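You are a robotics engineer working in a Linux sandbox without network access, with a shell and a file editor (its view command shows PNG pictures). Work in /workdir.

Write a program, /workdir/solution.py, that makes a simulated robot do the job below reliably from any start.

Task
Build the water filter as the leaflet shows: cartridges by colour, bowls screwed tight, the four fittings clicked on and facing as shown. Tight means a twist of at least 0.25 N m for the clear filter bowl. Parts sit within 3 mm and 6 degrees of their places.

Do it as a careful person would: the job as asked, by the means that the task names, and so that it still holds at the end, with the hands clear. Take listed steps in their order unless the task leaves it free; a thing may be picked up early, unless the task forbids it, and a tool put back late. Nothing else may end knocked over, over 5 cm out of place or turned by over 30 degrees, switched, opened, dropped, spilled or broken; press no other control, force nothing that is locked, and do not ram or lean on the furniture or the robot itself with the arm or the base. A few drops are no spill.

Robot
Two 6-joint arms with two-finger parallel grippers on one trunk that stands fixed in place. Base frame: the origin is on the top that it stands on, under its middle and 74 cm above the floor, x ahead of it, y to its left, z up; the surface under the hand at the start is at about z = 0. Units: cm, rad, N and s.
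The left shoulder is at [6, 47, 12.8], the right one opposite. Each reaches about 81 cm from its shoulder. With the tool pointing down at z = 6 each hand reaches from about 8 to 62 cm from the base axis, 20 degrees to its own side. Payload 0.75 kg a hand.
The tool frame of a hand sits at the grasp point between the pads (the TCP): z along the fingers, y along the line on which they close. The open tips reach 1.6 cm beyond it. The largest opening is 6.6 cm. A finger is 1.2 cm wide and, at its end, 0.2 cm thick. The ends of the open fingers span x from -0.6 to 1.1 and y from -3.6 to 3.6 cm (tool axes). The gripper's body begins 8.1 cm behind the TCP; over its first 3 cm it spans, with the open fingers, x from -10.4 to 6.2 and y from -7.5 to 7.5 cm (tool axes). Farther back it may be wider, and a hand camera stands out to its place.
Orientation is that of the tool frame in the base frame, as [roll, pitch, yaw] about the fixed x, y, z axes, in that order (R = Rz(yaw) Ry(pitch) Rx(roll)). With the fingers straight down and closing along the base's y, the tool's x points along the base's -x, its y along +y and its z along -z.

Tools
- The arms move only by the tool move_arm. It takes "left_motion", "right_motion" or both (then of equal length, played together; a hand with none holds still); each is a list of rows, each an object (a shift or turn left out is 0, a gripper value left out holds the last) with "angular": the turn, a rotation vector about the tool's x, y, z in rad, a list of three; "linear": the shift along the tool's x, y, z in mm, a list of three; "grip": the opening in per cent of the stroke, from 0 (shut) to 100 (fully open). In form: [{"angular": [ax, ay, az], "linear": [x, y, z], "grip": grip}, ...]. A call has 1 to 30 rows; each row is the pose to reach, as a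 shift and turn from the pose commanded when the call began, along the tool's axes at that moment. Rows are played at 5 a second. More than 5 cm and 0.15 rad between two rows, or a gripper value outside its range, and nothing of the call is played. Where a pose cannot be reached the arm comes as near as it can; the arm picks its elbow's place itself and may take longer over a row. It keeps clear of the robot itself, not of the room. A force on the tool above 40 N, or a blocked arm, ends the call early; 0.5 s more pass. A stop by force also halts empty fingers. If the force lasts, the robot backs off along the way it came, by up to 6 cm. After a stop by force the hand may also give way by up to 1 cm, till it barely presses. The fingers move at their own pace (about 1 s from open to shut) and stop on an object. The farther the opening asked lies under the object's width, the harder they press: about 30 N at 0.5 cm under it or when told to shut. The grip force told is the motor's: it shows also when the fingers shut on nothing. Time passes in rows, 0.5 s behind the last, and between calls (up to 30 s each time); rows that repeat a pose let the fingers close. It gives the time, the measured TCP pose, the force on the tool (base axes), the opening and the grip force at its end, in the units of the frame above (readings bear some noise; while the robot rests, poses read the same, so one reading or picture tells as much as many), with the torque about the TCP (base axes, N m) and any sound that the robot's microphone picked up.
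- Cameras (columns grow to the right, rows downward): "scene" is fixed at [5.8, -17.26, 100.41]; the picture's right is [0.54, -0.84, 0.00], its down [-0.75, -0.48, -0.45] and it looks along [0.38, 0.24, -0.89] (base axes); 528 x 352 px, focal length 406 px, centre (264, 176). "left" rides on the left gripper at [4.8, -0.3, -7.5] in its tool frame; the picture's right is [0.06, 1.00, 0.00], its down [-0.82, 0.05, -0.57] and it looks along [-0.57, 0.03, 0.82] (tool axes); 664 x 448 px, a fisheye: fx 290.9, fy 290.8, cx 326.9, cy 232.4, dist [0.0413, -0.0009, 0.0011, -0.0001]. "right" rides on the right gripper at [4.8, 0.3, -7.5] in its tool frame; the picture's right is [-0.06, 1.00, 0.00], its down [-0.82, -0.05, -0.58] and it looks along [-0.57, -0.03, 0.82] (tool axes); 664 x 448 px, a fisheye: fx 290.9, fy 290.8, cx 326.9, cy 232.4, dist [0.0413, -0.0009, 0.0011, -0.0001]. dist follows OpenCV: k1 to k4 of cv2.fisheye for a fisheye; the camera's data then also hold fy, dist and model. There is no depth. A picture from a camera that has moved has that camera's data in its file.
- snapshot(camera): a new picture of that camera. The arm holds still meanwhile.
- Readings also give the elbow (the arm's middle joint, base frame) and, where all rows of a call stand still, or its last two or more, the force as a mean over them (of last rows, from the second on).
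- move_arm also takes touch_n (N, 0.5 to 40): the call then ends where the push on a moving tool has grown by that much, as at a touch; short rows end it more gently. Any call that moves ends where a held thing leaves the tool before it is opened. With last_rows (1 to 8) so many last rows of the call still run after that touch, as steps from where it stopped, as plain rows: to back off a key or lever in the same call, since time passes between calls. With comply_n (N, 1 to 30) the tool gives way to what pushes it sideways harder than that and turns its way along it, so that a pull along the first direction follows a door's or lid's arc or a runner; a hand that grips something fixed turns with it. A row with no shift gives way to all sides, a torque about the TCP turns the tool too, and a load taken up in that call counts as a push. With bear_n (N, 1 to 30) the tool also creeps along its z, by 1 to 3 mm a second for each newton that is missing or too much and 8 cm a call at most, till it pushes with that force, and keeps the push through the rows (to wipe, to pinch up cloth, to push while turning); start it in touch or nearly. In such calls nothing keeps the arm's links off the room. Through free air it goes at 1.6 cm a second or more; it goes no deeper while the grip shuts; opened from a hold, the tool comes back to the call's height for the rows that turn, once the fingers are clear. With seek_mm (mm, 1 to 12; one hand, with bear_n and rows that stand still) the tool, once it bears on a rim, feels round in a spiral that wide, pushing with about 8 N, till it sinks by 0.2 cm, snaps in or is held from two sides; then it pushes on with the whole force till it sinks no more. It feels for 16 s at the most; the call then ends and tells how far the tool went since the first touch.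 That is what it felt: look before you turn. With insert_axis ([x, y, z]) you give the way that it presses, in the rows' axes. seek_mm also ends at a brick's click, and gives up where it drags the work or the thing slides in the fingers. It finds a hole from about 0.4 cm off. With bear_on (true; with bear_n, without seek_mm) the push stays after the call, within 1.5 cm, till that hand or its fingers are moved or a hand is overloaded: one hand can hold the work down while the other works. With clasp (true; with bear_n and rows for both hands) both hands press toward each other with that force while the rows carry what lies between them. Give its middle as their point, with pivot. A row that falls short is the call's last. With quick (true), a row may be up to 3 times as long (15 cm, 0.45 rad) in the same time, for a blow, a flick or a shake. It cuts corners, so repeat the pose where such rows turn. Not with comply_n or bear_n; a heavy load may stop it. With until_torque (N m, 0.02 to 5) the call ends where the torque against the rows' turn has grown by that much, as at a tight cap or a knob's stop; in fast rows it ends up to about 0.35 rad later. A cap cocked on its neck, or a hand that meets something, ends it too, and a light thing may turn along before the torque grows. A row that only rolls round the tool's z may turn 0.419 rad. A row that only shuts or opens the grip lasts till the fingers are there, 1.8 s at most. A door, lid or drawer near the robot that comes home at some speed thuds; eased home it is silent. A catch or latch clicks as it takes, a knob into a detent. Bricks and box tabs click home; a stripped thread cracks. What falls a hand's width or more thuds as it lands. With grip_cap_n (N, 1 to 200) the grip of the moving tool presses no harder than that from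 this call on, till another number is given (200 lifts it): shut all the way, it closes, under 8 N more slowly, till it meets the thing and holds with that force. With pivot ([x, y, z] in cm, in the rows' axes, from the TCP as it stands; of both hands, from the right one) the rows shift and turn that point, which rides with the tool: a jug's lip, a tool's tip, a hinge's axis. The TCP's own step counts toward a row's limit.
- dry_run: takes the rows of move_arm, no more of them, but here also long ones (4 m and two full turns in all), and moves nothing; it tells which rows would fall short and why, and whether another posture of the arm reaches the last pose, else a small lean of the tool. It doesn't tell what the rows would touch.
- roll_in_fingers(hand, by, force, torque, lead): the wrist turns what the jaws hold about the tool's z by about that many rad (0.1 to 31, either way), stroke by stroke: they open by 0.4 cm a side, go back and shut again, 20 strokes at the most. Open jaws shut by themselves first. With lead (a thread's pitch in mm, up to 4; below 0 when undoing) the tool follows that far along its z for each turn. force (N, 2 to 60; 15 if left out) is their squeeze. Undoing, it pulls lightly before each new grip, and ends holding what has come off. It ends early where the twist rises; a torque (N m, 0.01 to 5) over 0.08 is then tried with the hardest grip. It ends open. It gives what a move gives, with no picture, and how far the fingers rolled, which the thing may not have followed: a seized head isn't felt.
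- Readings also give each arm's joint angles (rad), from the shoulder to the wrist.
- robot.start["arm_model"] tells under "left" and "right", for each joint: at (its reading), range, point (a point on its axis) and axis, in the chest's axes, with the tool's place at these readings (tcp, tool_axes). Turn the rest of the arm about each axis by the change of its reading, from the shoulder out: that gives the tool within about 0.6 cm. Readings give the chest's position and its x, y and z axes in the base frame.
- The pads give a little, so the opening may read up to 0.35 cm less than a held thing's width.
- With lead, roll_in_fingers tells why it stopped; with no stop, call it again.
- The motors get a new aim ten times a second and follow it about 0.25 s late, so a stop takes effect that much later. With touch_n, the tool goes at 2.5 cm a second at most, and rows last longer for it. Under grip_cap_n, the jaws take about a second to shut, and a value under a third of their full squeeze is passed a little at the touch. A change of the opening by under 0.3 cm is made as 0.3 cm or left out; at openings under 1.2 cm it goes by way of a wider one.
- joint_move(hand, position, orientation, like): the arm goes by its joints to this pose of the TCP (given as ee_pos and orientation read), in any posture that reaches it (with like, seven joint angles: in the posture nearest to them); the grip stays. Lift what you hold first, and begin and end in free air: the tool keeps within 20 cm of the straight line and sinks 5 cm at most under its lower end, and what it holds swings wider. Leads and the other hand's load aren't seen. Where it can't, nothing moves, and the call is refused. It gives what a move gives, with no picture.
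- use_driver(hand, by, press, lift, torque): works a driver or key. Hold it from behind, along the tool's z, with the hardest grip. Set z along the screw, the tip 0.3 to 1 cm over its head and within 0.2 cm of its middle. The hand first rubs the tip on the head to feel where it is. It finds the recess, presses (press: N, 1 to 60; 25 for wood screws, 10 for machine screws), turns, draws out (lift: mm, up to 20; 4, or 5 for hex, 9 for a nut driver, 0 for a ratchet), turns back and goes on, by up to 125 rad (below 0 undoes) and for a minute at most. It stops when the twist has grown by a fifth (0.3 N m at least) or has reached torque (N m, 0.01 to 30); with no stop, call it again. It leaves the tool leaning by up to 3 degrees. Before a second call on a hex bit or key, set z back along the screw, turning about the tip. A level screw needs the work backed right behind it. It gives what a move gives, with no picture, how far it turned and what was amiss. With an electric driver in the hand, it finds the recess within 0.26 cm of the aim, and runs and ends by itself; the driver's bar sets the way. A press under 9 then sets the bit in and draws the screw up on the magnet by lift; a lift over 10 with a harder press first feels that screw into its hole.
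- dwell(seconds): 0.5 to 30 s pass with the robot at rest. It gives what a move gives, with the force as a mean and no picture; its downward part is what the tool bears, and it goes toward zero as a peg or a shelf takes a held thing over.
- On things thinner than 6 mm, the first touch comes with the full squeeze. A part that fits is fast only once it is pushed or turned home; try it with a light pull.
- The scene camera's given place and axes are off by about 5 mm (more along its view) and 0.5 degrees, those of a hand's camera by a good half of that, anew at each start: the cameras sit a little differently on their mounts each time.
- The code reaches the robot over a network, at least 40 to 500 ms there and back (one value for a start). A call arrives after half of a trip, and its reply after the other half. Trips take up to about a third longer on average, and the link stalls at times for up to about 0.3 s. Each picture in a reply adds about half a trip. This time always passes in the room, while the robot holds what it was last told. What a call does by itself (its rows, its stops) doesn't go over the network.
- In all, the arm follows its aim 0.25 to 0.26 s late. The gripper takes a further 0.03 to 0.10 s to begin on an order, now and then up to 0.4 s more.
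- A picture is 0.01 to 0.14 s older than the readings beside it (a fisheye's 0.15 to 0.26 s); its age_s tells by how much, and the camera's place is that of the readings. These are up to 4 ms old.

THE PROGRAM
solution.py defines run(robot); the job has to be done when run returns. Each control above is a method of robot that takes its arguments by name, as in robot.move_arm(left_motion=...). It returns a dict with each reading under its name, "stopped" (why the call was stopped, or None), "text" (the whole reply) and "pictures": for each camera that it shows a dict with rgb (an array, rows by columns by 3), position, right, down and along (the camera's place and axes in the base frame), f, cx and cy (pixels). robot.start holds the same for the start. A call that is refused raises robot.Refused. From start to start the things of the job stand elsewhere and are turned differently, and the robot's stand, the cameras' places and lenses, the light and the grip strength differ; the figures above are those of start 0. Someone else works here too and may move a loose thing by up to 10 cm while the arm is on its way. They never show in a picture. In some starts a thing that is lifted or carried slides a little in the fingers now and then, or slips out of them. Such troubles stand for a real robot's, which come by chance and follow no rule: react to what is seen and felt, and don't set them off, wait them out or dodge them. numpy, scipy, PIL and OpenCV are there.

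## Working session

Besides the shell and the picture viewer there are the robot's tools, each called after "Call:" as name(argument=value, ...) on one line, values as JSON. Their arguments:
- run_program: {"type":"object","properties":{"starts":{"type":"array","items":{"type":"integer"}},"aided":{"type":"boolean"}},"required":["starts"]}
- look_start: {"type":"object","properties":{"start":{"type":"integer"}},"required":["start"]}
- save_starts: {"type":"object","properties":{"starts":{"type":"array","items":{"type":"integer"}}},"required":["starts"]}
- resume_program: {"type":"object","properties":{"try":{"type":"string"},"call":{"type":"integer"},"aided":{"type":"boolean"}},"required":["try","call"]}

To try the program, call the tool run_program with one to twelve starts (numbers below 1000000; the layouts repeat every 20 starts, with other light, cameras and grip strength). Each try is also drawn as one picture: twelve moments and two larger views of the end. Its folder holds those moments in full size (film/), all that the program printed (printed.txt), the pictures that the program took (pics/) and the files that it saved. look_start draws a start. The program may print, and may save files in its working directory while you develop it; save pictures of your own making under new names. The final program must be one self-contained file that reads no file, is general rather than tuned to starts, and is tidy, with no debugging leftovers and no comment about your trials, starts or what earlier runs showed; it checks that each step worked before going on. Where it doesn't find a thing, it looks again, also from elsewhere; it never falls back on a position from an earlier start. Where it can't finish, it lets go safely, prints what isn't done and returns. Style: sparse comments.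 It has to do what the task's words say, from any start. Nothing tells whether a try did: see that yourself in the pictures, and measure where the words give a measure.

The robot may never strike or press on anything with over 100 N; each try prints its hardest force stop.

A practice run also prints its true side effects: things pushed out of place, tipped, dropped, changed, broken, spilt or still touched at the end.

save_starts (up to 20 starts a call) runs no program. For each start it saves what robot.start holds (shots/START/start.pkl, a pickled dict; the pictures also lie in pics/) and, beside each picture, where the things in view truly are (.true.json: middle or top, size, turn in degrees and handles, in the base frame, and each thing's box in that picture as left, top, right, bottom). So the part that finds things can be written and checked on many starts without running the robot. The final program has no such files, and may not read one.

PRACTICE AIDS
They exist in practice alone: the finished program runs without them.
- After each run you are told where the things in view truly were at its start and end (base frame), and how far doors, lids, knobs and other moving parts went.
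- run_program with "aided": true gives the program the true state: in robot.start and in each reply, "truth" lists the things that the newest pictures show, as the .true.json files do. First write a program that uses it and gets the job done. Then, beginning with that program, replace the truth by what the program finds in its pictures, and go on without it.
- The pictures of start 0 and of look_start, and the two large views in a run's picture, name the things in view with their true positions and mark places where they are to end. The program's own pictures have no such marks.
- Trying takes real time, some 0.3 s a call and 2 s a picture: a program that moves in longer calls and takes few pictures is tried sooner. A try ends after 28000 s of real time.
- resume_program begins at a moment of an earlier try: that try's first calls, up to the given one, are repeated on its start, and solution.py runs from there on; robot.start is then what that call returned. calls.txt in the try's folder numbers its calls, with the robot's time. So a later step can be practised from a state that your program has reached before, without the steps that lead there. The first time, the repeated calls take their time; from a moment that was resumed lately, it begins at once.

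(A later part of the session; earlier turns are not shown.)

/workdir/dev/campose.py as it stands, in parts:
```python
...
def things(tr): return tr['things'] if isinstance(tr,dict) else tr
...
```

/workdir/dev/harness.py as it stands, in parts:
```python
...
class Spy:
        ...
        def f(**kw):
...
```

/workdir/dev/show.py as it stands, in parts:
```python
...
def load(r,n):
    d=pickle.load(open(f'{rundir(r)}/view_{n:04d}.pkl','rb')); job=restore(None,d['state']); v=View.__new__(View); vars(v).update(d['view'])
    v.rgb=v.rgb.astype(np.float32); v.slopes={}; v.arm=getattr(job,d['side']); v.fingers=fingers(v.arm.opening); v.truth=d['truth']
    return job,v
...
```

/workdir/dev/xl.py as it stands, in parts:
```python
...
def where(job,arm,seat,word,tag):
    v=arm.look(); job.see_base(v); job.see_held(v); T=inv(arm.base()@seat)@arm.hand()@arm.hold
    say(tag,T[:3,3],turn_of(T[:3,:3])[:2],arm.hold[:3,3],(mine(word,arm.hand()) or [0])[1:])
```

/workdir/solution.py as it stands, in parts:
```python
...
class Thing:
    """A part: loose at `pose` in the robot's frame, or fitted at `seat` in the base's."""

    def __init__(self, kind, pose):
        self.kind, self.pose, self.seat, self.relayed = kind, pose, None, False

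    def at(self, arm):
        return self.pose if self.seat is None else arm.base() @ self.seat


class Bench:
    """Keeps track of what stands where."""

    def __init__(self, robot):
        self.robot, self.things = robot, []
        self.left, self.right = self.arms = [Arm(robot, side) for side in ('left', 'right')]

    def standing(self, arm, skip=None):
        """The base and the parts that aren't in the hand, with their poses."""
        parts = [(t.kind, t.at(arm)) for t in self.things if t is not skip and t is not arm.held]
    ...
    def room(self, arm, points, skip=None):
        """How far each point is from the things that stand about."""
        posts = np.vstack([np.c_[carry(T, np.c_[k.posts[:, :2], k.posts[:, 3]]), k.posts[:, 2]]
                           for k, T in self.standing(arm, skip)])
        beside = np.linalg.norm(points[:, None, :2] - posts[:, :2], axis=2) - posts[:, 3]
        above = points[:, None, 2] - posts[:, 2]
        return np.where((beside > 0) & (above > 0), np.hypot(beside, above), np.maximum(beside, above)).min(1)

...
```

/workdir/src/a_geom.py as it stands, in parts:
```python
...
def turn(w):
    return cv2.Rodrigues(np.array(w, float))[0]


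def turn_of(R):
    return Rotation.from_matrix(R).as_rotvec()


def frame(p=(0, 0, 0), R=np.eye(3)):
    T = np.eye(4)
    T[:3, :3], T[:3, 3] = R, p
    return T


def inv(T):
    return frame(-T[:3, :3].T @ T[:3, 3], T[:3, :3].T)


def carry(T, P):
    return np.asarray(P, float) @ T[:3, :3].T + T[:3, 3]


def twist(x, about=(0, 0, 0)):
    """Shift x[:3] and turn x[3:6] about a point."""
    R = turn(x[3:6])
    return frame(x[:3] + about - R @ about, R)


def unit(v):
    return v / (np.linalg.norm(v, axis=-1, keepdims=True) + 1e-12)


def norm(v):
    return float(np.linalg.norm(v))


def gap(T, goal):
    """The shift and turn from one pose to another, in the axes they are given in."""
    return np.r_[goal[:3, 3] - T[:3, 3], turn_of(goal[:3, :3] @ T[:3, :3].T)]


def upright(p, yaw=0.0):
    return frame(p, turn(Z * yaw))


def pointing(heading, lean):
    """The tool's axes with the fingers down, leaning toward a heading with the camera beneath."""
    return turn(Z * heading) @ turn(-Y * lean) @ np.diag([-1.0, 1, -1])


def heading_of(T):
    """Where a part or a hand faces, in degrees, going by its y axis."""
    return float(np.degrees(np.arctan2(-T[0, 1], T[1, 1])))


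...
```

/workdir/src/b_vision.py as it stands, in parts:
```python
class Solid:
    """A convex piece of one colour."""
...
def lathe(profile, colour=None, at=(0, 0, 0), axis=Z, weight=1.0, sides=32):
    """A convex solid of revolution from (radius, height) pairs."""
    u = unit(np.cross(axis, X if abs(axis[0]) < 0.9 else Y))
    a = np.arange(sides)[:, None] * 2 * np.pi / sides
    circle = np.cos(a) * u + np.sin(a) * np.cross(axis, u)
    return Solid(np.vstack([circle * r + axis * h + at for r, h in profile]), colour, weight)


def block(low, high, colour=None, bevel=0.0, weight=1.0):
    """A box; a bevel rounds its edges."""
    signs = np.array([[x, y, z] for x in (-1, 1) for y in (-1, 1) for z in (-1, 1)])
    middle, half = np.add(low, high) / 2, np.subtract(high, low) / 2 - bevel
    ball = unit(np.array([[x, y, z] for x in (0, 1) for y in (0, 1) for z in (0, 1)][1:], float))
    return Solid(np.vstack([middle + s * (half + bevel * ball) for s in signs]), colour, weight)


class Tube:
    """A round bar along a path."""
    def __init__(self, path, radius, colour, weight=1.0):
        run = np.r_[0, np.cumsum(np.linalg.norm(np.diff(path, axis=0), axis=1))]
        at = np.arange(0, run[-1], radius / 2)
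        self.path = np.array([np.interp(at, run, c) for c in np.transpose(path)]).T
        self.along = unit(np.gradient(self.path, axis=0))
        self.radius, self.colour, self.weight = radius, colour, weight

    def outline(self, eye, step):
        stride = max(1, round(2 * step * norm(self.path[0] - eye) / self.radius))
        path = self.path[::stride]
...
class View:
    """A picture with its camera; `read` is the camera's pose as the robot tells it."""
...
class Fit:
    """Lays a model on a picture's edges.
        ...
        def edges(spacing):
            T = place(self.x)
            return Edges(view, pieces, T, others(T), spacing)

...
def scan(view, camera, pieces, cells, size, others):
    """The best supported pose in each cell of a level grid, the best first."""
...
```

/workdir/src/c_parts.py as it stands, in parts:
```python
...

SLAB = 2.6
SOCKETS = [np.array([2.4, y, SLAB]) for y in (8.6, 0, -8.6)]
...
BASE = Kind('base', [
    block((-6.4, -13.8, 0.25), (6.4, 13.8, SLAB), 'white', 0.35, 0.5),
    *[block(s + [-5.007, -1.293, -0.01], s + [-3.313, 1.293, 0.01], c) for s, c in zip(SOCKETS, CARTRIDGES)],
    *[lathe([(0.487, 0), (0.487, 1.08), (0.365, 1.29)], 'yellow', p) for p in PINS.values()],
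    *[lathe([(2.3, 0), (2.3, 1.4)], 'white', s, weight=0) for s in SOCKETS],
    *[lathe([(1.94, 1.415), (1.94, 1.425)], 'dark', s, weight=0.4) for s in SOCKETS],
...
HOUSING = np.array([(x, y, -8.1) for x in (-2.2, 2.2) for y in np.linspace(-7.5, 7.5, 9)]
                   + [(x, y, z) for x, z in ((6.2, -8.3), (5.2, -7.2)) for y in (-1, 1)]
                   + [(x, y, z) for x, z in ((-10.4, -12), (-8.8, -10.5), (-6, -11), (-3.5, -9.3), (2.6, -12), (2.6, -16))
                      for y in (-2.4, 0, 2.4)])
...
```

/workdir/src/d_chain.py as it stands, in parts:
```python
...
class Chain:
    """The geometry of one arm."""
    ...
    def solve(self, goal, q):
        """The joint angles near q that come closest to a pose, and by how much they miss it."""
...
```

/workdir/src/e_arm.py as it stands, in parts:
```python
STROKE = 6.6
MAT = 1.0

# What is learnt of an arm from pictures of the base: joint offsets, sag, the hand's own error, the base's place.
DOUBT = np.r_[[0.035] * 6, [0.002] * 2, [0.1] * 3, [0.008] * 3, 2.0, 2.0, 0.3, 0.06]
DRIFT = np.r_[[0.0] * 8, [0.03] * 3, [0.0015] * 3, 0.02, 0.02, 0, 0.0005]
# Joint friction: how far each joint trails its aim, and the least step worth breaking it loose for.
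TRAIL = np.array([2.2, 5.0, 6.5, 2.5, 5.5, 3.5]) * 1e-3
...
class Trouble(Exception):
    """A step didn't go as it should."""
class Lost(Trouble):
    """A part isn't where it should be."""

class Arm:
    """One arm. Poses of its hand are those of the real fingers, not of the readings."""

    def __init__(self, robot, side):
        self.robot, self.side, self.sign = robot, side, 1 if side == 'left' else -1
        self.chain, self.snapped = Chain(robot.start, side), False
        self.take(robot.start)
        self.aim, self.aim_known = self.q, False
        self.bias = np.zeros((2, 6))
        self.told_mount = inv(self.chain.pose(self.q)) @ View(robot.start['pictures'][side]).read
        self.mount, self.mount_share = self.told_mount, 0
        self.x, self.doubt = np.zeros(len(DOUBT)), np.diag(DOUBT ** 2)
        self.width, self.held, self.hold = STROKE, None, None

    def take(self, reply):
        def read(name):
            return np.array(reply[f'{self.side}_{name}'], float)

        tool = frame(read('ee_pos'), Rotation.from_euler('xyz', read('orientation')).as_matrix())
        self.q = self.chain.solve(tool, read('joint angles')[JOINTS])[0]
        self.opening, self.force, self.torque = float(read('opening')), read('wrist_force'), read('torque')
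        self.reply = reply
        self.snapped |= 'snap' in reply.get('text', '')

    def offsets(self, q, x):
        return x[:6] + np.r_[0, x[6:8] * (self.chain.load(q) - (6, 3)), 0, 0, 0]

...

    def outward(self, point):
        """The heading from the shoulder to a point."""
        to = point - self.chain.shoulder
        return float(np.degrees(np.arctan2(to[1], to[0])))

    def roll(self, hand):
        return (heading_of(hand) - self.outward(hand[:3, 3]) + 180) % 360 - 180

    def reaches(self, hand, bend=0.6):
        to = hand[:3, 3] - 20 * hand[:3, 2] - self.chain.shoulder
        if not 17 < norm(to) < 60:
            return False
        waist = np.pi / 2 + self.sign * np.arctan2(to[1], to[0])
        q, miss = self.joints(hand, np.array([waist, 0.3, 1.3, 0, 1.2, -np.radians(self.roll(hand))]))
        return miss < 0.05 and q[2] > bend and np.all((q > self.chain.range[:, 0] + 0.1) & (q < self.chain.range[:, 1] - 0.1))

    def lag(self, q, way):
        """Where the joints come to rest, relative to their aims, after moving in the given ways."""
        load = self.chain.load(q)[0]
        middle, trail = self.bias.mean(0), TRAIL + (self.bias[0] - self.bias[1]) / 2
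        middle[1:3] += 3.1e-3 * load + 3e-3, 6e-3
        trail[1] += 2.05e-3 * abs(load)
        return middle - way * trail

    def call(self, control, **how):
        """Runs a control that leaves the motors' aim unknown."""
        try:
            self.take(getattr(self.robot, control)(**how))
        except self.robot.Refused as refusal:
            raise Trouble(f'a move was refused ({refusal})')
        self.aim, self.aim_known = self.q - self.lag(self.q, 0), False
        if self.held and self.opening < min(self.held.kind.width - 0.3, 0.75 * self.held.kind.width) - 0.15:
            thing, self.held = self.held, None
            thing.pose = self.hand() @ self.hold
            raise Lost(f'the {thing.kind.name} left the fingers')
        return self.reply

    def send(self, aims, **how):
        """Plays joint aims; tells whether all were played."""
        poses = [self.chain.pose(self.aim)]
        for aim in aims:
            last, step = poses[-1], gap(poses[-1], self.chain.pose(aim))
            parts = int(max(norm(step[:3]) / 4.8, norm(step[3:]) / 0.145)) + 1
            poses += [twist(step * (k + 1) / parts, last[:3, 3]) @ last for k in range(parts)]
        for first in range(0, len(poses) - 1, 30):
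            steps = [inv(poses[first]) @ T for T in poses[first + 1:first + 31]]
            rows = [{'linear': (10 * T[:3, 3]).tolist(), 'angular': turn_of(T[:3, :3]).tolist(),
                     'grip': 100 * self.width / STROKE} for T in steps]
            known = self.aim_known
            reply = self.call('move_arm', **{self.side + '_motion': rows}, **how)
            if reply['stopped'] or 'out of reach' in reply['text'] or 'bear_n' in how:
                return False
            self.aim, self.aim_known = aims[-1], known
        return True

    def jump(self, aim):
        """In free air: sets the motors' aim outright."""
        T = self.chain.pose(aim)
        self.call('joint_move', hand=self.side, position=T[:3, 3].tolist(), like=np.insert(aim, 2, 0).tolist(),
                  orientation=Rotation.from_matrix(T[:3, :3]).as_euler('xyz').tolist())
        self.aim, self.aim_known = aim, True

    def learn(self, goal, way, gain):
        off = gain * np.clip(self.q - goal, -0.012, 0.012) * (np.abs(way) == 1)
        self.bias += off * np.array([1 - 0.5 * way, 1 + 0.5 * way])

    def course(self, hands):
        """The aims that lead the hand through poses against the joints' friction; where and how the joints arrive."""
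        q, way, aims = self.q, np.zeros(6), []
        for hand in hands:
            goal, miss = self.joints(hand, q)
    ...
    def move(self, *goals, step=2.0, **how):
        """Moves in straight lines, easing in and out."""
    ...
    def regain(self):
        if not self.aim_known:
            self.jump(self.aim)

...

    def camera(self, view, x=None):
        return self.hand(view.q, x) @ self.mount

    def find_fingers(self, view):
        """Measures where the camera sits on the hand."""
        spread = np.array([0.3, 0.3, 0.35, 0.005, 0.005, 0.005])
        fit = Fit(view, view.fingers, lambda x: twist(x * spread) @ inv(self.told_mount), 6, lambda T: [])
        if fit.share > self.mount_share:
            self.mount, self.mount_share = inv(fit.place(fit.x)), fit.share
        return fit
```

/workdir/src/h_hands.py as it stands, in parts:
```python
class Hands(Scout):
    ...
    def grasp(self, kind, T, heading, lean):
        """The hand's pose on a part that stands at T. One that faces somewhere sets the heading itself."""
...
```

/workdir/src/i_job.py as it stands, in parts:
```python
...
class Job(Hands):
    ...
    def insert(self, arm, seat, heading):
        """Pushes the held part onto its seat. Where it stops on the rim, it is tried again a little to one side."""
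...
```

View /workdir/v/a.png

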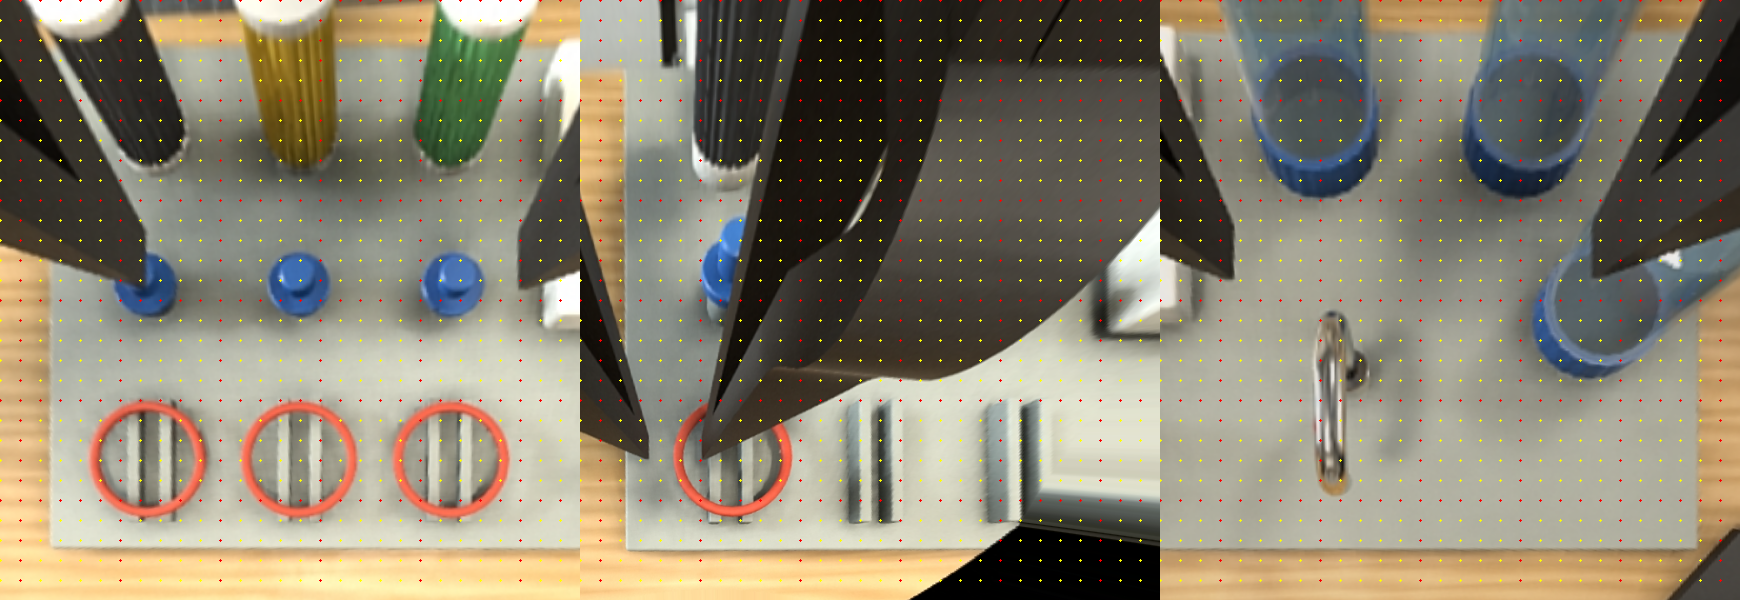

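```bash
cd /workdir; cp -r src v/src_027
python3 - <<'EOF'
s=open('src/c_parts.py').read()
tail=s[s.index("SLAB = 2.6"):]
head='''class Grip:
    """Where a part is taken: the pads close on `width` at `point`, and the tips go `dip` beyond it.

    The hand comes from one of the `sides`; with one of the `leans` it can take the part straight to its seat.
    """

    def __init__(self, point, width, dip, sides=range(-180, 180, 10), leans=range(0, 51, 5), wall=0.0):
        self.point, self.width, self.dip, self.sides, self.leans = np.array(point, float), width, dip, sides, leans
        self.wall = wall  # how far to the side of the point the pads close
        self.opening = min(STROKE, width + (1.3 if wall else 1.8))
        self.pieces, self.play = None, np.array([1, 0.4, 1, 0.12, 0.3, 0.12])  # how it shows and shifts in the fingers

    def hand(self, side, lean):
        """The hand's pose in the part's frame."""
        R, slant = pointing(np.radians(side), np.radians(lean)), np.radians(min(abs(lean), 50))
        depth = max(1.55 - (self.dip - 0.5 * np.sin(slant)) / np.cos(slant), 0.3)
        return frame(self.point - R @ [0.25 + 0.13 * depth, -self.wall, depth], R)


class Kind:
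    """A sort of part. Its frame stands under its middle, with x away from the robot when it is fitted."""

    def __init__(self, name, pieces, posts, grips=(), ups=(Z,), rest=frame(), stand=(), mouth=1.3,
                 faces=False, squeeze=200, pushes=(6,), clarity=0.55):
        self.name, self.pieces, self.grips, self.faces = name, pieces, grips, faces
        self.posts = np.array(posts, float)  # upright cylinders round it: x, y, radius, top
        self.stand = np.array(stand, float).reshape(-1, 4)  # the same for what it rests on in the kit
        self.rest = rest  # how it stands in the kit
        self.ups = unit(np.array(ups, float))  # the directions that can point up when it has fallen
        self.mouth = mouth  # how high over its seat it meets what takes it
        self.squeeze, self.pushes = squeeze, pushes  # the forces with which it is held and pushed on
        self.clarity = clarity  # the share of its outline that has to be seen
        self.points = np.vstack([piece.points for piece in pieces])
        self.middle = (self.points.min(0) + self.points.max(0)) / 2
        self.top = self.points[:, 2].max()

    def heights(self, T):
        z = carry(T, self.points)[:, 2]
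        return z.min(), z.max()

    def laid(self, R, spot):
        """Its pose when it is turned by R and touches down with its middle over a spot."""
        return frame(spot - R @ self.middle * [1, 1, 0] - Z * self.heights(frame(R=R))[0], R)

    def falls(self):
        """The ways in which it can lie."""
        for up in self.ups:
            R = turn(unit(np.cross(up, Z) + 1e-6 * Y) * np.arccos(up[2]))
            count = 1 if abs(up[2]) == 1 and not self.faces else 18
            yield from (turn(Z * 2 * np.pi * k / count) @ R for k in range(count))


def cartridge(colour, name):
    return Kind(name + ' cartridge', [
        lathe([(1.84, 0), (1.84, 0.62)], 'white', weight=0.3),
        lathe([(1.8, 0.62), (1.8, 7.2)], colour),
        lathe([(1.84, 7.2), (1.84, 7.8)], 'white'),
        lathe([(0.6, 7.8), (0.6, 7.81)], 'dark'),
    ], [(0, 0, 1.85, 7.8)], [Grip((0, 0, 6.2), 3.62, 1.5)], (Z, X), mouth=1.9, pushes=(6, 12, 20, 28))


STROKE = 6.6
CIRCLE = np.array([[np.cos(a), np.sin(a), 0] for a in np.linspace(0, 2 * np.pi, 49)])
ARCH = CIRCLE[:25, [0, 2, 1]]
NECK = np.vstack([2.2 * Z, 2.33 * ARCH[:13] + [-2.33, 0, 8.12], 1.35 * ARCH[12:] + [-3.84, 0, 9.1], [-5.19, 0, 8]])
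PEG = [(0, 0, 0.45, 1.3)]
FRONT, FLANK, ANY_LEAN = (0, 180), (-90, 90), range(-50, 51, 5)

RING = Kind('seal ring', [
    Tube(2.62 * CIRCLE + 0.24 * Z, 0.24, 'red'),
], [(0, 0, 2.9, 0.5)], [Grip((0, 0, 0.24), 0.48, 0.7, wall=2.62)], rest=frame(0.74 * Z), mouth=1.45, squeeze=10,
    stand=[(x, y, 0.3, 0.74) for x in np.linspace(-2.8, 2.8, 12) for y in (-0.8, 0.8)])
CARTRIDGES = {'yellow': cartridge('yellow', 'yellow'), 'dark': cartridge('dark', 'black'), 'green': cartridge('green', 'green')}
PLUG = Kind('end plug', [
    lathe([(0.45, 0), (0.55, 0.2), (0.55, 1.04)], 'blue', weight=0.3),
    lathe([(1.49, 1.04), (1.49, 1.32), (1.41, 1.4)], 'blue'),
    lathe([(0.79, 1.4), (0.79, 2.3), (0.69, 2.4)], 'blue'),
], [(0, 0, 1.5, 2.4)], [Grip((0, 0, 2.0), 1.58, 0.5), Grip((0, 0, 1.2), 2.98, 0.8, leans=())],
    (Z, (0.74, 0, 0.67), (0.82, 0, -0.57), -Z), frame(0.1 * Z), [(0, 0, 1, 1.14)], 1.1, pushes=(6, 12, 20, 28))
BOWL = Kind('bowl', [
    lathe([(2.9, 0), (2.9, 2.0)], 'band', sides=48),
    lathe([(2.75, 2.0), (2.7, 9.03), (2.4, 9.51), (1.7, 9.72)], 'glass', sides=48),
], [(0, 0, 2.9, 9.6)], [Grip((0, 0, 8.0), 5.4, 1.3, leans=range(0, 36, 5))], (Z, X, -Z), mouth=9.5)
ELBOW = Kind('inlet elbow', [
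    lathe([(0.98, 0), (0.98, 2.92), (0.7, 3.2)], 'grey'),
    lathe([(0.8, 0), (0.8, 2.6)], 'grey', 2.4 * Z, Y),
    lathe([(0.64, 2.6), (0.64, 2.9)], 'blue', 2.4 * Z, Y),
], [(0, 0, 1, 3.2), (0, 2.0, 0.9, 3.2)], [Grip((0, 0.8, 2.4), 3.6, 1.2, FRONT, ANY_LEAN)],
    (Z, X, -X), stand=PEG, faces=True)
GAUGE = Kind('gauge', [
    lathe([(0.98, 0), (0.98, 2.1)], 'dark'),
    lathe([(1.56, 0.81), (1.69, 0.68), (1.69, -0.66), (1.56, -0.79)], 'dark', 3.7 * Z, X),
    lathe([(1.49, -0.79), (1.49, -0.84)], 'white', 3.7 * Z, X),
], [(0, 0.8, 1, 5.4), (0, -0.8, 1, 5.4)],
    [Grip((0, 0, 3.7), 3.38, 1.2, FRONT, ANY_LEAN), Grip((0, 0, 3.7), 1.65, 1.2, FLANK, ())],
    (Z, X, -X, (0, 1, 0.2), (0, -1, 0.2)), stand=PEG, faces=True)
LEVER = Kind('lever', [
    lathe([(0.975, 0), (0.975, 2.14)], 'red'),
    block((-3.4, -0.49, 2.0), (0.9, 0.49, 3.0), 'red', 0.29),
], [(0, 0, 1, 3), (-2.4, 0, 1, 3)],
    [Grip((0, 0, 1.5), 1.95, 1.0, FRONT, ANY_LEAN), Grip((-1.22, 0, 2.5), 4.33, 0.8, FLANK, ())],
    (Z, (0.14, 1, 0), (0.14, -1, 0), -Z), stand=PEG, faces=True)
SPOUT = Kind('spout', [
    lathe([(0.98, 0), (0.98, 2.1)]),
    lathe([(0.91, 2.1), (0.91, 2.2)], 'mirror', weight=3),  # its shoulder mirrors the gripper
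    Tube(NECK, 0.47, 'chrome'),
], [(0, 0, 1, 11), (-2.6, 0, 1, 11), (-5.2, 0, 1, 11)],
    [Grip((0, 0, 3.75), 0.94, 1.3, (180,), (-5, -10, -15, 0)), Grip((0, 0, 4.5), 0.94, 0.8, FLANK, ())],
    (Y, -Y), frame(0.1 * Z, turn((0.015, -0.097, -0.05))), PEG, faces=True, pushes=(3,), clarity=0.45)
SPOUT.grips[0].pieces = [*SPOUT.pieces[:2], Tube(NECK, 0.47, None)]
SPOUT.grips[0].play = np.array([1, 0.15, 0.3, 0.01, 0.01, 0.01])

'''
open('src/c_parts.py','w').write(head+tail)
s=open('src/b_vision.py').read()
s=s.replace("""        self.radius, self.colour, self.weight = radius, colour, weight

""","""        self.radius, self.colour, self.weight = radius, colour, weight
        self.points = np.vstack([self.path[::4] + side * radius * axis for axis in (X, Y, Z) for side in (1, -1)])

""")
open('src/b_vision.py','w').write(s)

s=open('src/e_arm.py').read()
s=s.replace(s[:s.index("# Joint friction")],'''MAT = 1.0

''')
s=s.replace("""    def __init__(self, robot, side):
        self.robot, self.side, self.sign = robot, side, 1 if side == 'left' else -1
        self.chain, self.snapped = Chain(robot.start, side), False""","""    def __init__(self, robot, side, errors):
        self.robot, self.side, self.sign = robot, side, 1 if side == 'left' else -1
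        self.chain, self.x, self.snapped = Chain(robot.start, side), errors, False""")
s=s.replace("""        self.x, self.doubt = np.zeros(len(DOUBT)), np.diag(DOUBT ** 2)
        self.width, self.held, self.hold = STROKE, None, None""","""        self.width, self.held, self.grasp, self.hold = STROKE, None, None, None
        self.looked_from = np.zeros(3)""")
a=s.index("    def offsets(self"); b=s.index("    def outward(self")
s=s[:a]+'''    def camera(self, q, x=None):
        x = self.x if x is None else x
        return twist(x[6:12], self.chain.shoulder) @ self.chain.pose(q + x[:6]) @ self.told_mount @ twist(x[12:18] + x[18:])

    def hand(self):
        return self.camera(self.q) @ inv(self.mount)

    def joints(self, hand, q):
        """The readings at which the hand has a pose, and by how much that is out of reach."""
        x = self.x
        tool = inv(twist(x[6:12], self.chain.shoulder)) @ hand @ self.mount @ inv(self.told_mount @ twist(x[12:18] + x[18:]))
        true, miss = self.chain.solve(tool, q + x[:6])
        return true - x[:6], miss

'''+s[b:]
a=s.index("        try:\n            self.take(getattr"); b=s.index("    def send(self")
s=s[:a]+'''        try:
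            self.take(getattr(self.robot, control)(**how))
        except self.robot.Refused as refusal:
            raise Refused(f'a move was refused ({refusal})')
        self.aim, self.aim_known = self.q - self.lag(self.q, 0), False
        if self.held and ('left the tool' in self.stopped or self.opening < min(self.grasp.width - 0.45, 0.7 * self.grasp.width)):
            thing = self.let_go()
            raise Lost(f'the {thing.kind.name} left the fingers')
        return self.reply

    def let_go(self):
        thing, self.held = self.held, None
        thing.place(self.hand() @ self.hold)
        return thing

'''+s[b:]
s=s.replace("""class Arm:
""","""class Refused(Trouble):
    \"\"\"The robot would not make a move.\"\"\"


class Arm:
""")
s=s.replace("        self.reply = reply\n","        self.reply, self.stopped = reply, reply.get('stopped') or ''\n")
a=s.index("        self.call('joint_move'"); b=s.index("    def learn(self")
s=s[:a]+'''        try:
            self.call('joint_move', hand=self.side, position=T[:3, 3].tolist(), like=np.insert(aim, 2, 0).tolist(),
                      orientation=Rotation.from_matrix(T[:3, :3]).as_euler('xyz').tolist())
        except Refused:
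            self.send([aim] * 2)
        else:
            self.aim, self.aim_known = aim, True
        if self.stopped:
            self.aim, self.aim_known = self.q - self.lag(self.q, 0), False
            raise Trouble(f'the {self.side} hand met something')

'''+s[b:]
s=s.replace("""    def camera(self, view, x=None):
        return self.hand(view.q, x) @ self.mount

""","")
s=s.replace("""        if fit.share > self.mount_share:
            self.mount, self.mount_share = inv(fit.place(fit.x)), fit.share
        return fit
""","""        if fit.share > max(self.mount_share, 0.8):
            self.mount, self.mount_share = inv(fit.place(fit.x)), fit.share
""")
open('src/e_arm.py','w').write(s)
EOF
cat > src/f_bench.py <<'EOF'
KIT = {RING: 3, PLUG: 3, CARTRIDGES['yellow']: 1, CARTRIDGES['green']: 1, LEVER: 1, BOWL: 3,
       CARTRIDGES['dark']: 1, GAUGE: 1, ELBOW: 1, SPOUT: 1}

# What pictures teach of each arm: its joints' offsets, the place of its root, the place of its camera,
# and an error that holds only near one pose. Then the base's x, y and yaw.
ARM_SPREAD = np.r_[0.02, 0.012, 0.01, 0.05, 0.035, 0.05, np.repeat([0.5, 0.008, 0.3, 0.006, 0.04, 0.0025], 3)]
SPREAD = np.r_[ARM_SPREAD, ARM_SPREAD, 2.0, 2.0, 0.06]
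CREEP, SHOVE = np.array([0.015, 0.015, 0.0004]), np.array([1.2, 1.2, 0.1])  # how the base may have moved
STANDING = np.array([0.5, 0.5, 0.2, 0.008, 0.008, 0.1])
FALLEN = np.array([0.5, 0.5, 0.5, 0.15, 0.15, 0.2])


class Thing:
    """A part: loose at `pose` in the robot's frame, or fitted at `seat` in the base's."""

    def __init__(self, kind, pose, spread):
        self.kind, self.seat, self.lost, self.fast, self.moves = kind, None, False, False, 0
        self.place(pose, spread)

    def place(self, pose, spread=0.4 * STANDING):
        self.pose, self.doubt = pose, np.diag(spread ** 2)

    def middle(self):
        return carry(self.pose, self.kind.middle)


def posts_of(posts, T):
    """Upright cylinders round a part that stands or lies at T: x, y, top, radius."""
    slant = np.sqrt(max(0, 1 - T[2, 2] ** 2))
    return np.vstack([np.c_[carry(T, np.c_[posts[:, :2], share * posts[:, 3]]) + slant * posts[:, 2:3] * Z, posts[:, 2]]
                      for share in ((1,) if T[2, 2] > 0.98 else (0.15, 0.5, 0.85))])


class Bench:
    """Keeps track of what stands where."""

    def __init__(self, robot):
        self.robot, self.things, self.stands = robot, [], np.zeros((0, 4))
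        self.x, self.doubt, self.landmarks = np.zeros(len(SPREAD)), np.diag(SPREAD ** 2), list(BASE.pieces)
        self.left, self.right = self.arms = [Arm(robot, side, self.x[self.share(side)]) for side in ('left', 'right')]

    def share(self, side):
        first = len(ARM_SPREAD) * (side == 'right')
        return slice(first, first + len(ARM_SPREAD))

    def base(self, x=None):
        x = self.x if x is None else x
        return upright((x[-3], x[-2], MAT), x[-1])

    def fix(self, thing, seat):
        """Counts a part as fitted; the opaque ones help to keep the base in sight."""
        thing.seat = seat
        if thing.kind in (*CARTRIDGES.values(), PLUG):
            self.landmarks += [Solid(carry(seat, p.points), p.colour, p.weight) for p in thing.kind.pieces]

    def standing(self, skip=None):
        """The base and the parts that aren't in a hand, with their poses."""
        base, away = self.base(), (skip, self.left.held, self.right.held)
        return [(BASE, base)] + [(t.kind, t.pose if t.seat is None else base @ t.seat)
                                 for t in self.things if t not in away and not t.lost]

    def posts(self, skip=None):
        return np.vstack([posts_of(kind.posts, T) for kind, T in self.standing(skip)])

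    def room(self, points, posts):
        """How far each point is from the things that stand about."""
        beside = np.linalg.norm(points[:, None, :2] - posts[:, :2], axis=2) - posts[:, 3]
        above = points[:, None, 2] - posts[:, 2]
        return np.where((beside > 0) & (above > 0), np.hypot(beside, above), np.maximum(beside, above)).min(1)

    def floor(self, points, posts):
        """The height of what lies under each point."""
        over = np.linalg.norm(points[:, None, :2] - posts[:, :2], axis=2) < posts[:, 3] + 0.1
        return np.where(over, posts[:, 2], MAT).max(1)

    def scene(self, view, standing, camera=None):
        """The fingers, what they hold and things that stand about, in the frame of a hand's camera."""
        arm = view.arm
        back = inv(arm.camera(view.q) if camera is None else camera)
        held = [(arm.held.kind.pieces, inv(arm.mount) @ arm.hold)] if arm.held else []
        return [(view.fingers, inv(arm.mount))] + [(kind.pieces, back @ T) for kind, T in standing] + held

    def track(self, view):
        """Improves what is known of the arm and of the base's place; tells whether the base was seen."""
        arm, mine = view.arm, self.share(view.arm.side)
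        here, keep = arm.camera(view.q)[:3, 3], np.ones(len(self.x))
        keep[mine][18:], arm.looked_from = np.exp(-0.1 - norm(here - arm.looked_from) / 8), here
        self.x *= keep
        self.doubt = keep[:, None] * self.doubt * keep + np.diag((1 - keep ** 2) * SPREAD ** 2)
        others = [(kind, T) for kind, T in self.standing()[1:]]

        def sight(x):
            return inv(arm.camera(view.q, x[mine])) @ self.base(x)

        guess = sight(self.x)
        J = np.array([gap(guess, sight(self.x + 1e-4 * d)) for d in np.eye(len(self.x))]).T / 1e-4
        best = None
        for moved in (CREEP, SHOVE):
            doubt = self.doubt + np.diag(np.r_[np.zeros(len(self.x) - 3), moved ** 2])
            root = np.linalg.cholesky(J @ doubt @ J.T)
            fit = Fit(view, self.landmarks, lambda z: twist(root @ z, guess[:3, 3]) @ guess, 6,
                      lambda T: self.scene(view, others, self.base() @ inv(T)))
            if best is None or fit.share > max(best[0].share + 0.15, 0.7) and fit.count > 60:
                best = fit, doubt, doubt @ J.T @ np.linalg.inv(root).T
            if fit.share > 0.75 or fit.edges.weight.sum() < 50:
                break
        fit, self.doubt, gain = best
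        seen = fit.share > 0.6 and fit.count > 15
        if seen:
            self.x += gain @ fit.x
            self.doubt = self.doubt - gain @ (np.eye(6) - fit.cov) @ gain.T
        return seen

    def measure(self, view, thing, pose, doubt):
        """Fits a part near a pose. The fit holds the pose that it found, and the doubt that is left."""
        back, others = inv(view.arm.camera(view.q)), self.scene(view, self.standing(thing))
        root, middle = np.linalg.cholesky(doubt), carry(pose, thing.kind.middle)
        fit = Fit(view, thing.kind.pieces, lambda x: back @ twist(root @ x, middle) @ pose, 6, lambda T: others)
        fit.pose, fit.doubt = twist(root @ fit.x, middle) @ pose, root @ fit.cov @ root.T
        return fit

    def see(self, view, thing, slack, poses=None):
        """Looks for a part where it was, or at the best of some poses; tells whether it is there."""
        doubt = thing.doubt + np.diag(np.r_[slack, slack, 0.08, 0.004, 0.004, 0.01] ** 2)
        fit = max((self.measure(view, thing, pose, doubt) for pose in poses or [thing.pose]), key=lambda f: f.share * f.count)
        seen = fit.share > thing.kind.clarity and fit.count > 20
        if seen:
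            thing.pose, thing.doubt = fit.pose, fit.doubt
        return seen

    def see_held(self, view):
        """Measures how the part sits in the fingers; tells whether it was seen."""
        arm = view.arm
        pieces, others = arm.grasp.pieces or arm.held.kind.pieces, self.scene(view, self.standing())[:-1]
        fits = []
        for spread in (0.25, 0.8):
            play = spread * arm.grasp.play
            fit = Fit(view, pieces, lambda x: inv(arm.mount) @ twist(x * play) @ arm.hold, 6, lambda T: others)
            fits.append((fit.share - 0.1 * len(fits), fit.count, twist(fit.x * play) @ arm.hold))
            if fit.share > 0.7 and fit.count > 15:
                break
        share, count, hold = max(fits, key=lambda f: f[0])
        seen = share > 0.5 and count > 15
        if seen:
            arm.hold = hold
        return seen

    def search(self, view, thing, cells, spread):
        """The best fits of a part in the cells of a level grid, leaving out those on other parts."""
        kind, camera = thing.kind, view.arm.camera(view.q)
        taken = np.array([carry(T, k.middle) for k, T in self.standing(thing)])

        def vacant(pose):
            return np.linalg.norm(taken - carry(pose, kind.middle), axis=1).min() > 1.8

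        found = scan(view, camera, kind.pieces, cells, 5.0, self.scene(view, [])[:1])
        poses = [pose for score, pose in found[:40] if score > 0.25 and vacant(pose)]
        fits = [self.measure(view, thing, pose, np.diag(spread ** 2)) for pose in poses[:8]]
        return sorted((f for f in fits if f.share > kind.clarity + 0.11 and f.count > 25 and vacant(f.pose)),
                      key=lambda f: -f.share * np.sqrt(f.count))

    def grid(self, middle, radius):
        """Spots on the mat and on the base round a point."""
        spots = np.array([[x, y, 0] for x in range(-35, 36, 5) for y in range(-35, 36, 5)], float)
        spots = spots[np.linalg.norm(spots, axis=1) < radius] + [*middle[:2], MAT]
        local = np.abs(carry(inv(self.base()), spots))
        return spots + SLAB * Z * ((local[:, :1] < 6.4) & (local[:, 1:2] < 13.8))

    def missing(self, kind):
        return KIT[kind] - sum(t.kind is kind for t in self.things)

    def collect(self, view):
        """Looks all over a picture for the parts of the kit that haven't been found."""
        spots = self.grid(view.arm.camera(view.q)[:3, 3], 33)
        for kind in filter(self.missing, KIT):
            free = spots[self.room(spots * [1, 1, 0] + MAT * Z, self.posts()) > -1.5] * [1, 1, 0] + MAT * Z
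            cells = [upright(p, self.x[-1]) @ kind.rest for p in free]
            for fit in self.search(view, Thing(kind, frame(), STANDING), cells, STANDING):
                if self.missing(kind) and self.room(fit.pose[None, :3, 3], self.posts())[0] > 1.2:
                    self.things.append(Thing(kind, fit.pose, 0.5 * STANDING))
                    stand = posts_of(kind.stand, upright((*fit.pose[:2, 3], MAT), self.x[-1]))
                    self.stands = np.vstack([self.stands, stand])
EOF
cat > src/g_job.py <<'EOF'
HIGH = 17.5


def pose(p, heading=0.0, lean=0.0):
    return frame(p, pointing(np.radians(heading), np.radians(lean)))


def raised(T, by):
    return frame(Z * by) @ T


class Scout(Bench):
    """Moves the hands about and finds the things."""

    def park(self, arm):
        goal = pose((24, 36 * arm.sign, 25), -20 * arm.sign)
        if norm(gap(arm.hand(), goal)[:3]) > 4:
            self.travel(arm, goal)

    def make_way(self, arm):
        self.park(self.right if arm is self.left else self.left)

    def lowest(self, arm, hand):
        """The lowest point of the hand and its load."""
        low = min(hand[2, 3] - 1.7, carry(hand, HOUSING)[:, 2].min())
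        return min(low, arm.held.kind.heights(hand @ arm.hold)[0] - 0.3) if arm.held else low

    def within_reach(self, arm, hand):
        """The pose, drawn toward the shoulder as far as it has to be."""
        for _ in range(30):
            if arm.reaches(hand, 0.5):
                break
            to = unit((arm.chain.shoulder - hand[:3, 3] + 20 * hand[:3, 2]) * [1, 1, 0])
            hand = frame(to if norm(hand[:2, 3] - arm.chain.shoulder[:2]) > 35 else -to) @ hand
        return hand

    def travel(self, arm, goal):
        """Goes to a pose over the top of all that stands in between."""
        start = arm.hand()
        way = gap(start, goal)
        line = start[:3, 3] + np.linspace(0, 1, 20)[:, None] * way[:3]
        tops = [kind.heights(T)[1] for kind, T in self.standing()
                if np.linalg.norm(line[:, :2] - T[:2, 3], axis=1).min() < (18 if kind is BASE else 11)]
        unknown = not self.things or any(thing.lost for thing in self.things)
        clear = HIGH - 1.7 if unknown else max(tops, default=MAT) + 2.0
        up, down = (raised(T, max(0, clear - self.lowest(arm, T))) for T in (start, goal))
        if up[2, 3] > start[2, 3] + 0.5:
            arm.move(self.within_reach(arm, up))
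        arm.regain()
        stops = [self.within_reach(arm, down)] if down[2, 3] > goal[2, 3] + 0.1 else []
        if abs(arm.roll(goal) - arm.roll(start)) > 120:
            middle = (up[:3, 3] + down[:3, 3]) / 2
            heading = arm.outward(middle) + (arm.roll(goal) + arm.roll(start)) / 2
            stops.insert(0, self.within_reach(arm, pose(middle, heading)))
        if not arm.move(*stops, goal):
            raise Trouble(f'the {arm.side} arm was stopped on its way')

    def look(self, arm, hand=None):
        """Takes a picture, from a pose if one is given, and keeps track of the base with it."""
        if hand is not None:
            self.travel(arm, self.within_reach(arm, hand))
        view = arm.look()
        view.tracked = self.track(view)
        return view

    def visit(self, arm, x, y, z, heading, lean):
        """Looks from a pose that is given for the left hand, relative to the base."""
        view = self.look(arm, self.base() @ pose((x, y * arm.sign, z), heading * arm.sign, lean))
        arm.find_fingers(view)
        return view

    def find_base(self):
        view = View(self.robot.snapshot(camera='scene')['pictures']['scene'])
        cells = [upright((x, y, MAT), yaw) for x in range(15, 66, 10) for y in range(-30, 31, 10) for yaw in np.linspace(-0.6, 0.6, 13)]
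        for _, guess in scan(view, view.read, BASE.pieces, cells, 10, [])[:4]:
            self.x[-3:] = *guess[:2, 3], turn_of(guess[:3, :3])[2]
            if self.visit(self.left, -1, 8, 18, 0, 0).tracked:
                return
        raise Trouble('the base was not found')

    def calibrate(self, arm):
        places = ((-1, 8, 18, 0, 0), (2, 6, 17, -50, 5), (2, -2, 17, -55, 35), (-2, 8, 17, -95, 15), (-9, 4, 17, 20, 20))
        for _ in range(2):
            if sum(self.visit(arm, *place).tracked for place in places) > 3 and arm.mount_share:
                return
        raise Trouble(f'the {arm.side} camera could not be calibrated')

    def survey(self, arm, places):
        for view in [self.visit(arm, *place) for place in places]:
            self.collect(view)

    def prepare(self):
        for arm in self.arms:
            self.park(arm)
        self.find_base()
        for arm in self.arms:
            self.calibrate(arm)
            self.survey(arm, ((-11, 4, 18, 0, 0), (-11, 24, 18, 0, 0), (1, 26, 18, 0, 0)))
            self.park(arm)
        for arm in self.arms:
            if any(map(self.missing, KIT)):
                self.survey(arm, ((-8, 10, 16, -40, 0), (-4, 20, 16, -40, 0), (-7, 32, 16, 30, 0), (-14, 22, 16, 20, 10)))
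                self.park(arm)

    def refind(self, thing):
        """Looks round the place where a part was last seen, however it may lie, and then at it from another side."""
        kind, last = thing.kind, thing.middle()
        for x, y, heading in ((0, 0, 0), (0, 0, 50), (-9, 0, 0), (0, 12, 0), (0, -12, 0), (7, 0, -30),
                              (-10, 14, 0), (-10, -14, 0), (0, 26, 0), (0, -26, 0), (-20, 0, 0)):
            spot = np.r_[last[:2] + (x, y), HIGH]
            arm = min(self.arms, key=lambda a: norm(a.chain.shoulder - spot))
            self.make_way(arm)
            arm.width = STROKE
            view = self.look(arm, pose(spot, -heading * arm.sign))
            cells = [kind.laid(R, p) for p in self.grid(spot, 13) for R in kind.falls()]
            kept = [upright(p, self.x[-1]) @ kind.rest for p in self.grid(spot, 13)]
            fits = self.search(view, thing, kept, STANDING)[:1] + self.search(view, thing, cells, FALLEN)[:2]
            for fit in sorted(fits, key=lambda f: -f.share):
                thing.pose, thing.doubt = fit.pose, fit.doubt
                turned = heading_of(arm.hand()) - 60 * np.sign(arm.roll(arm.hand()))
                aside = pose(np.r_[thing.middle()[:2], HIGH], turned) @ frame(4 * X)
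                if self.see(self.look(arm, aside), thing, 0.15):
                    thing.lost = False
                    return
        raise Trouble(f'the {kind.name} was not found again')
EOF
```

```text
(no output)
```

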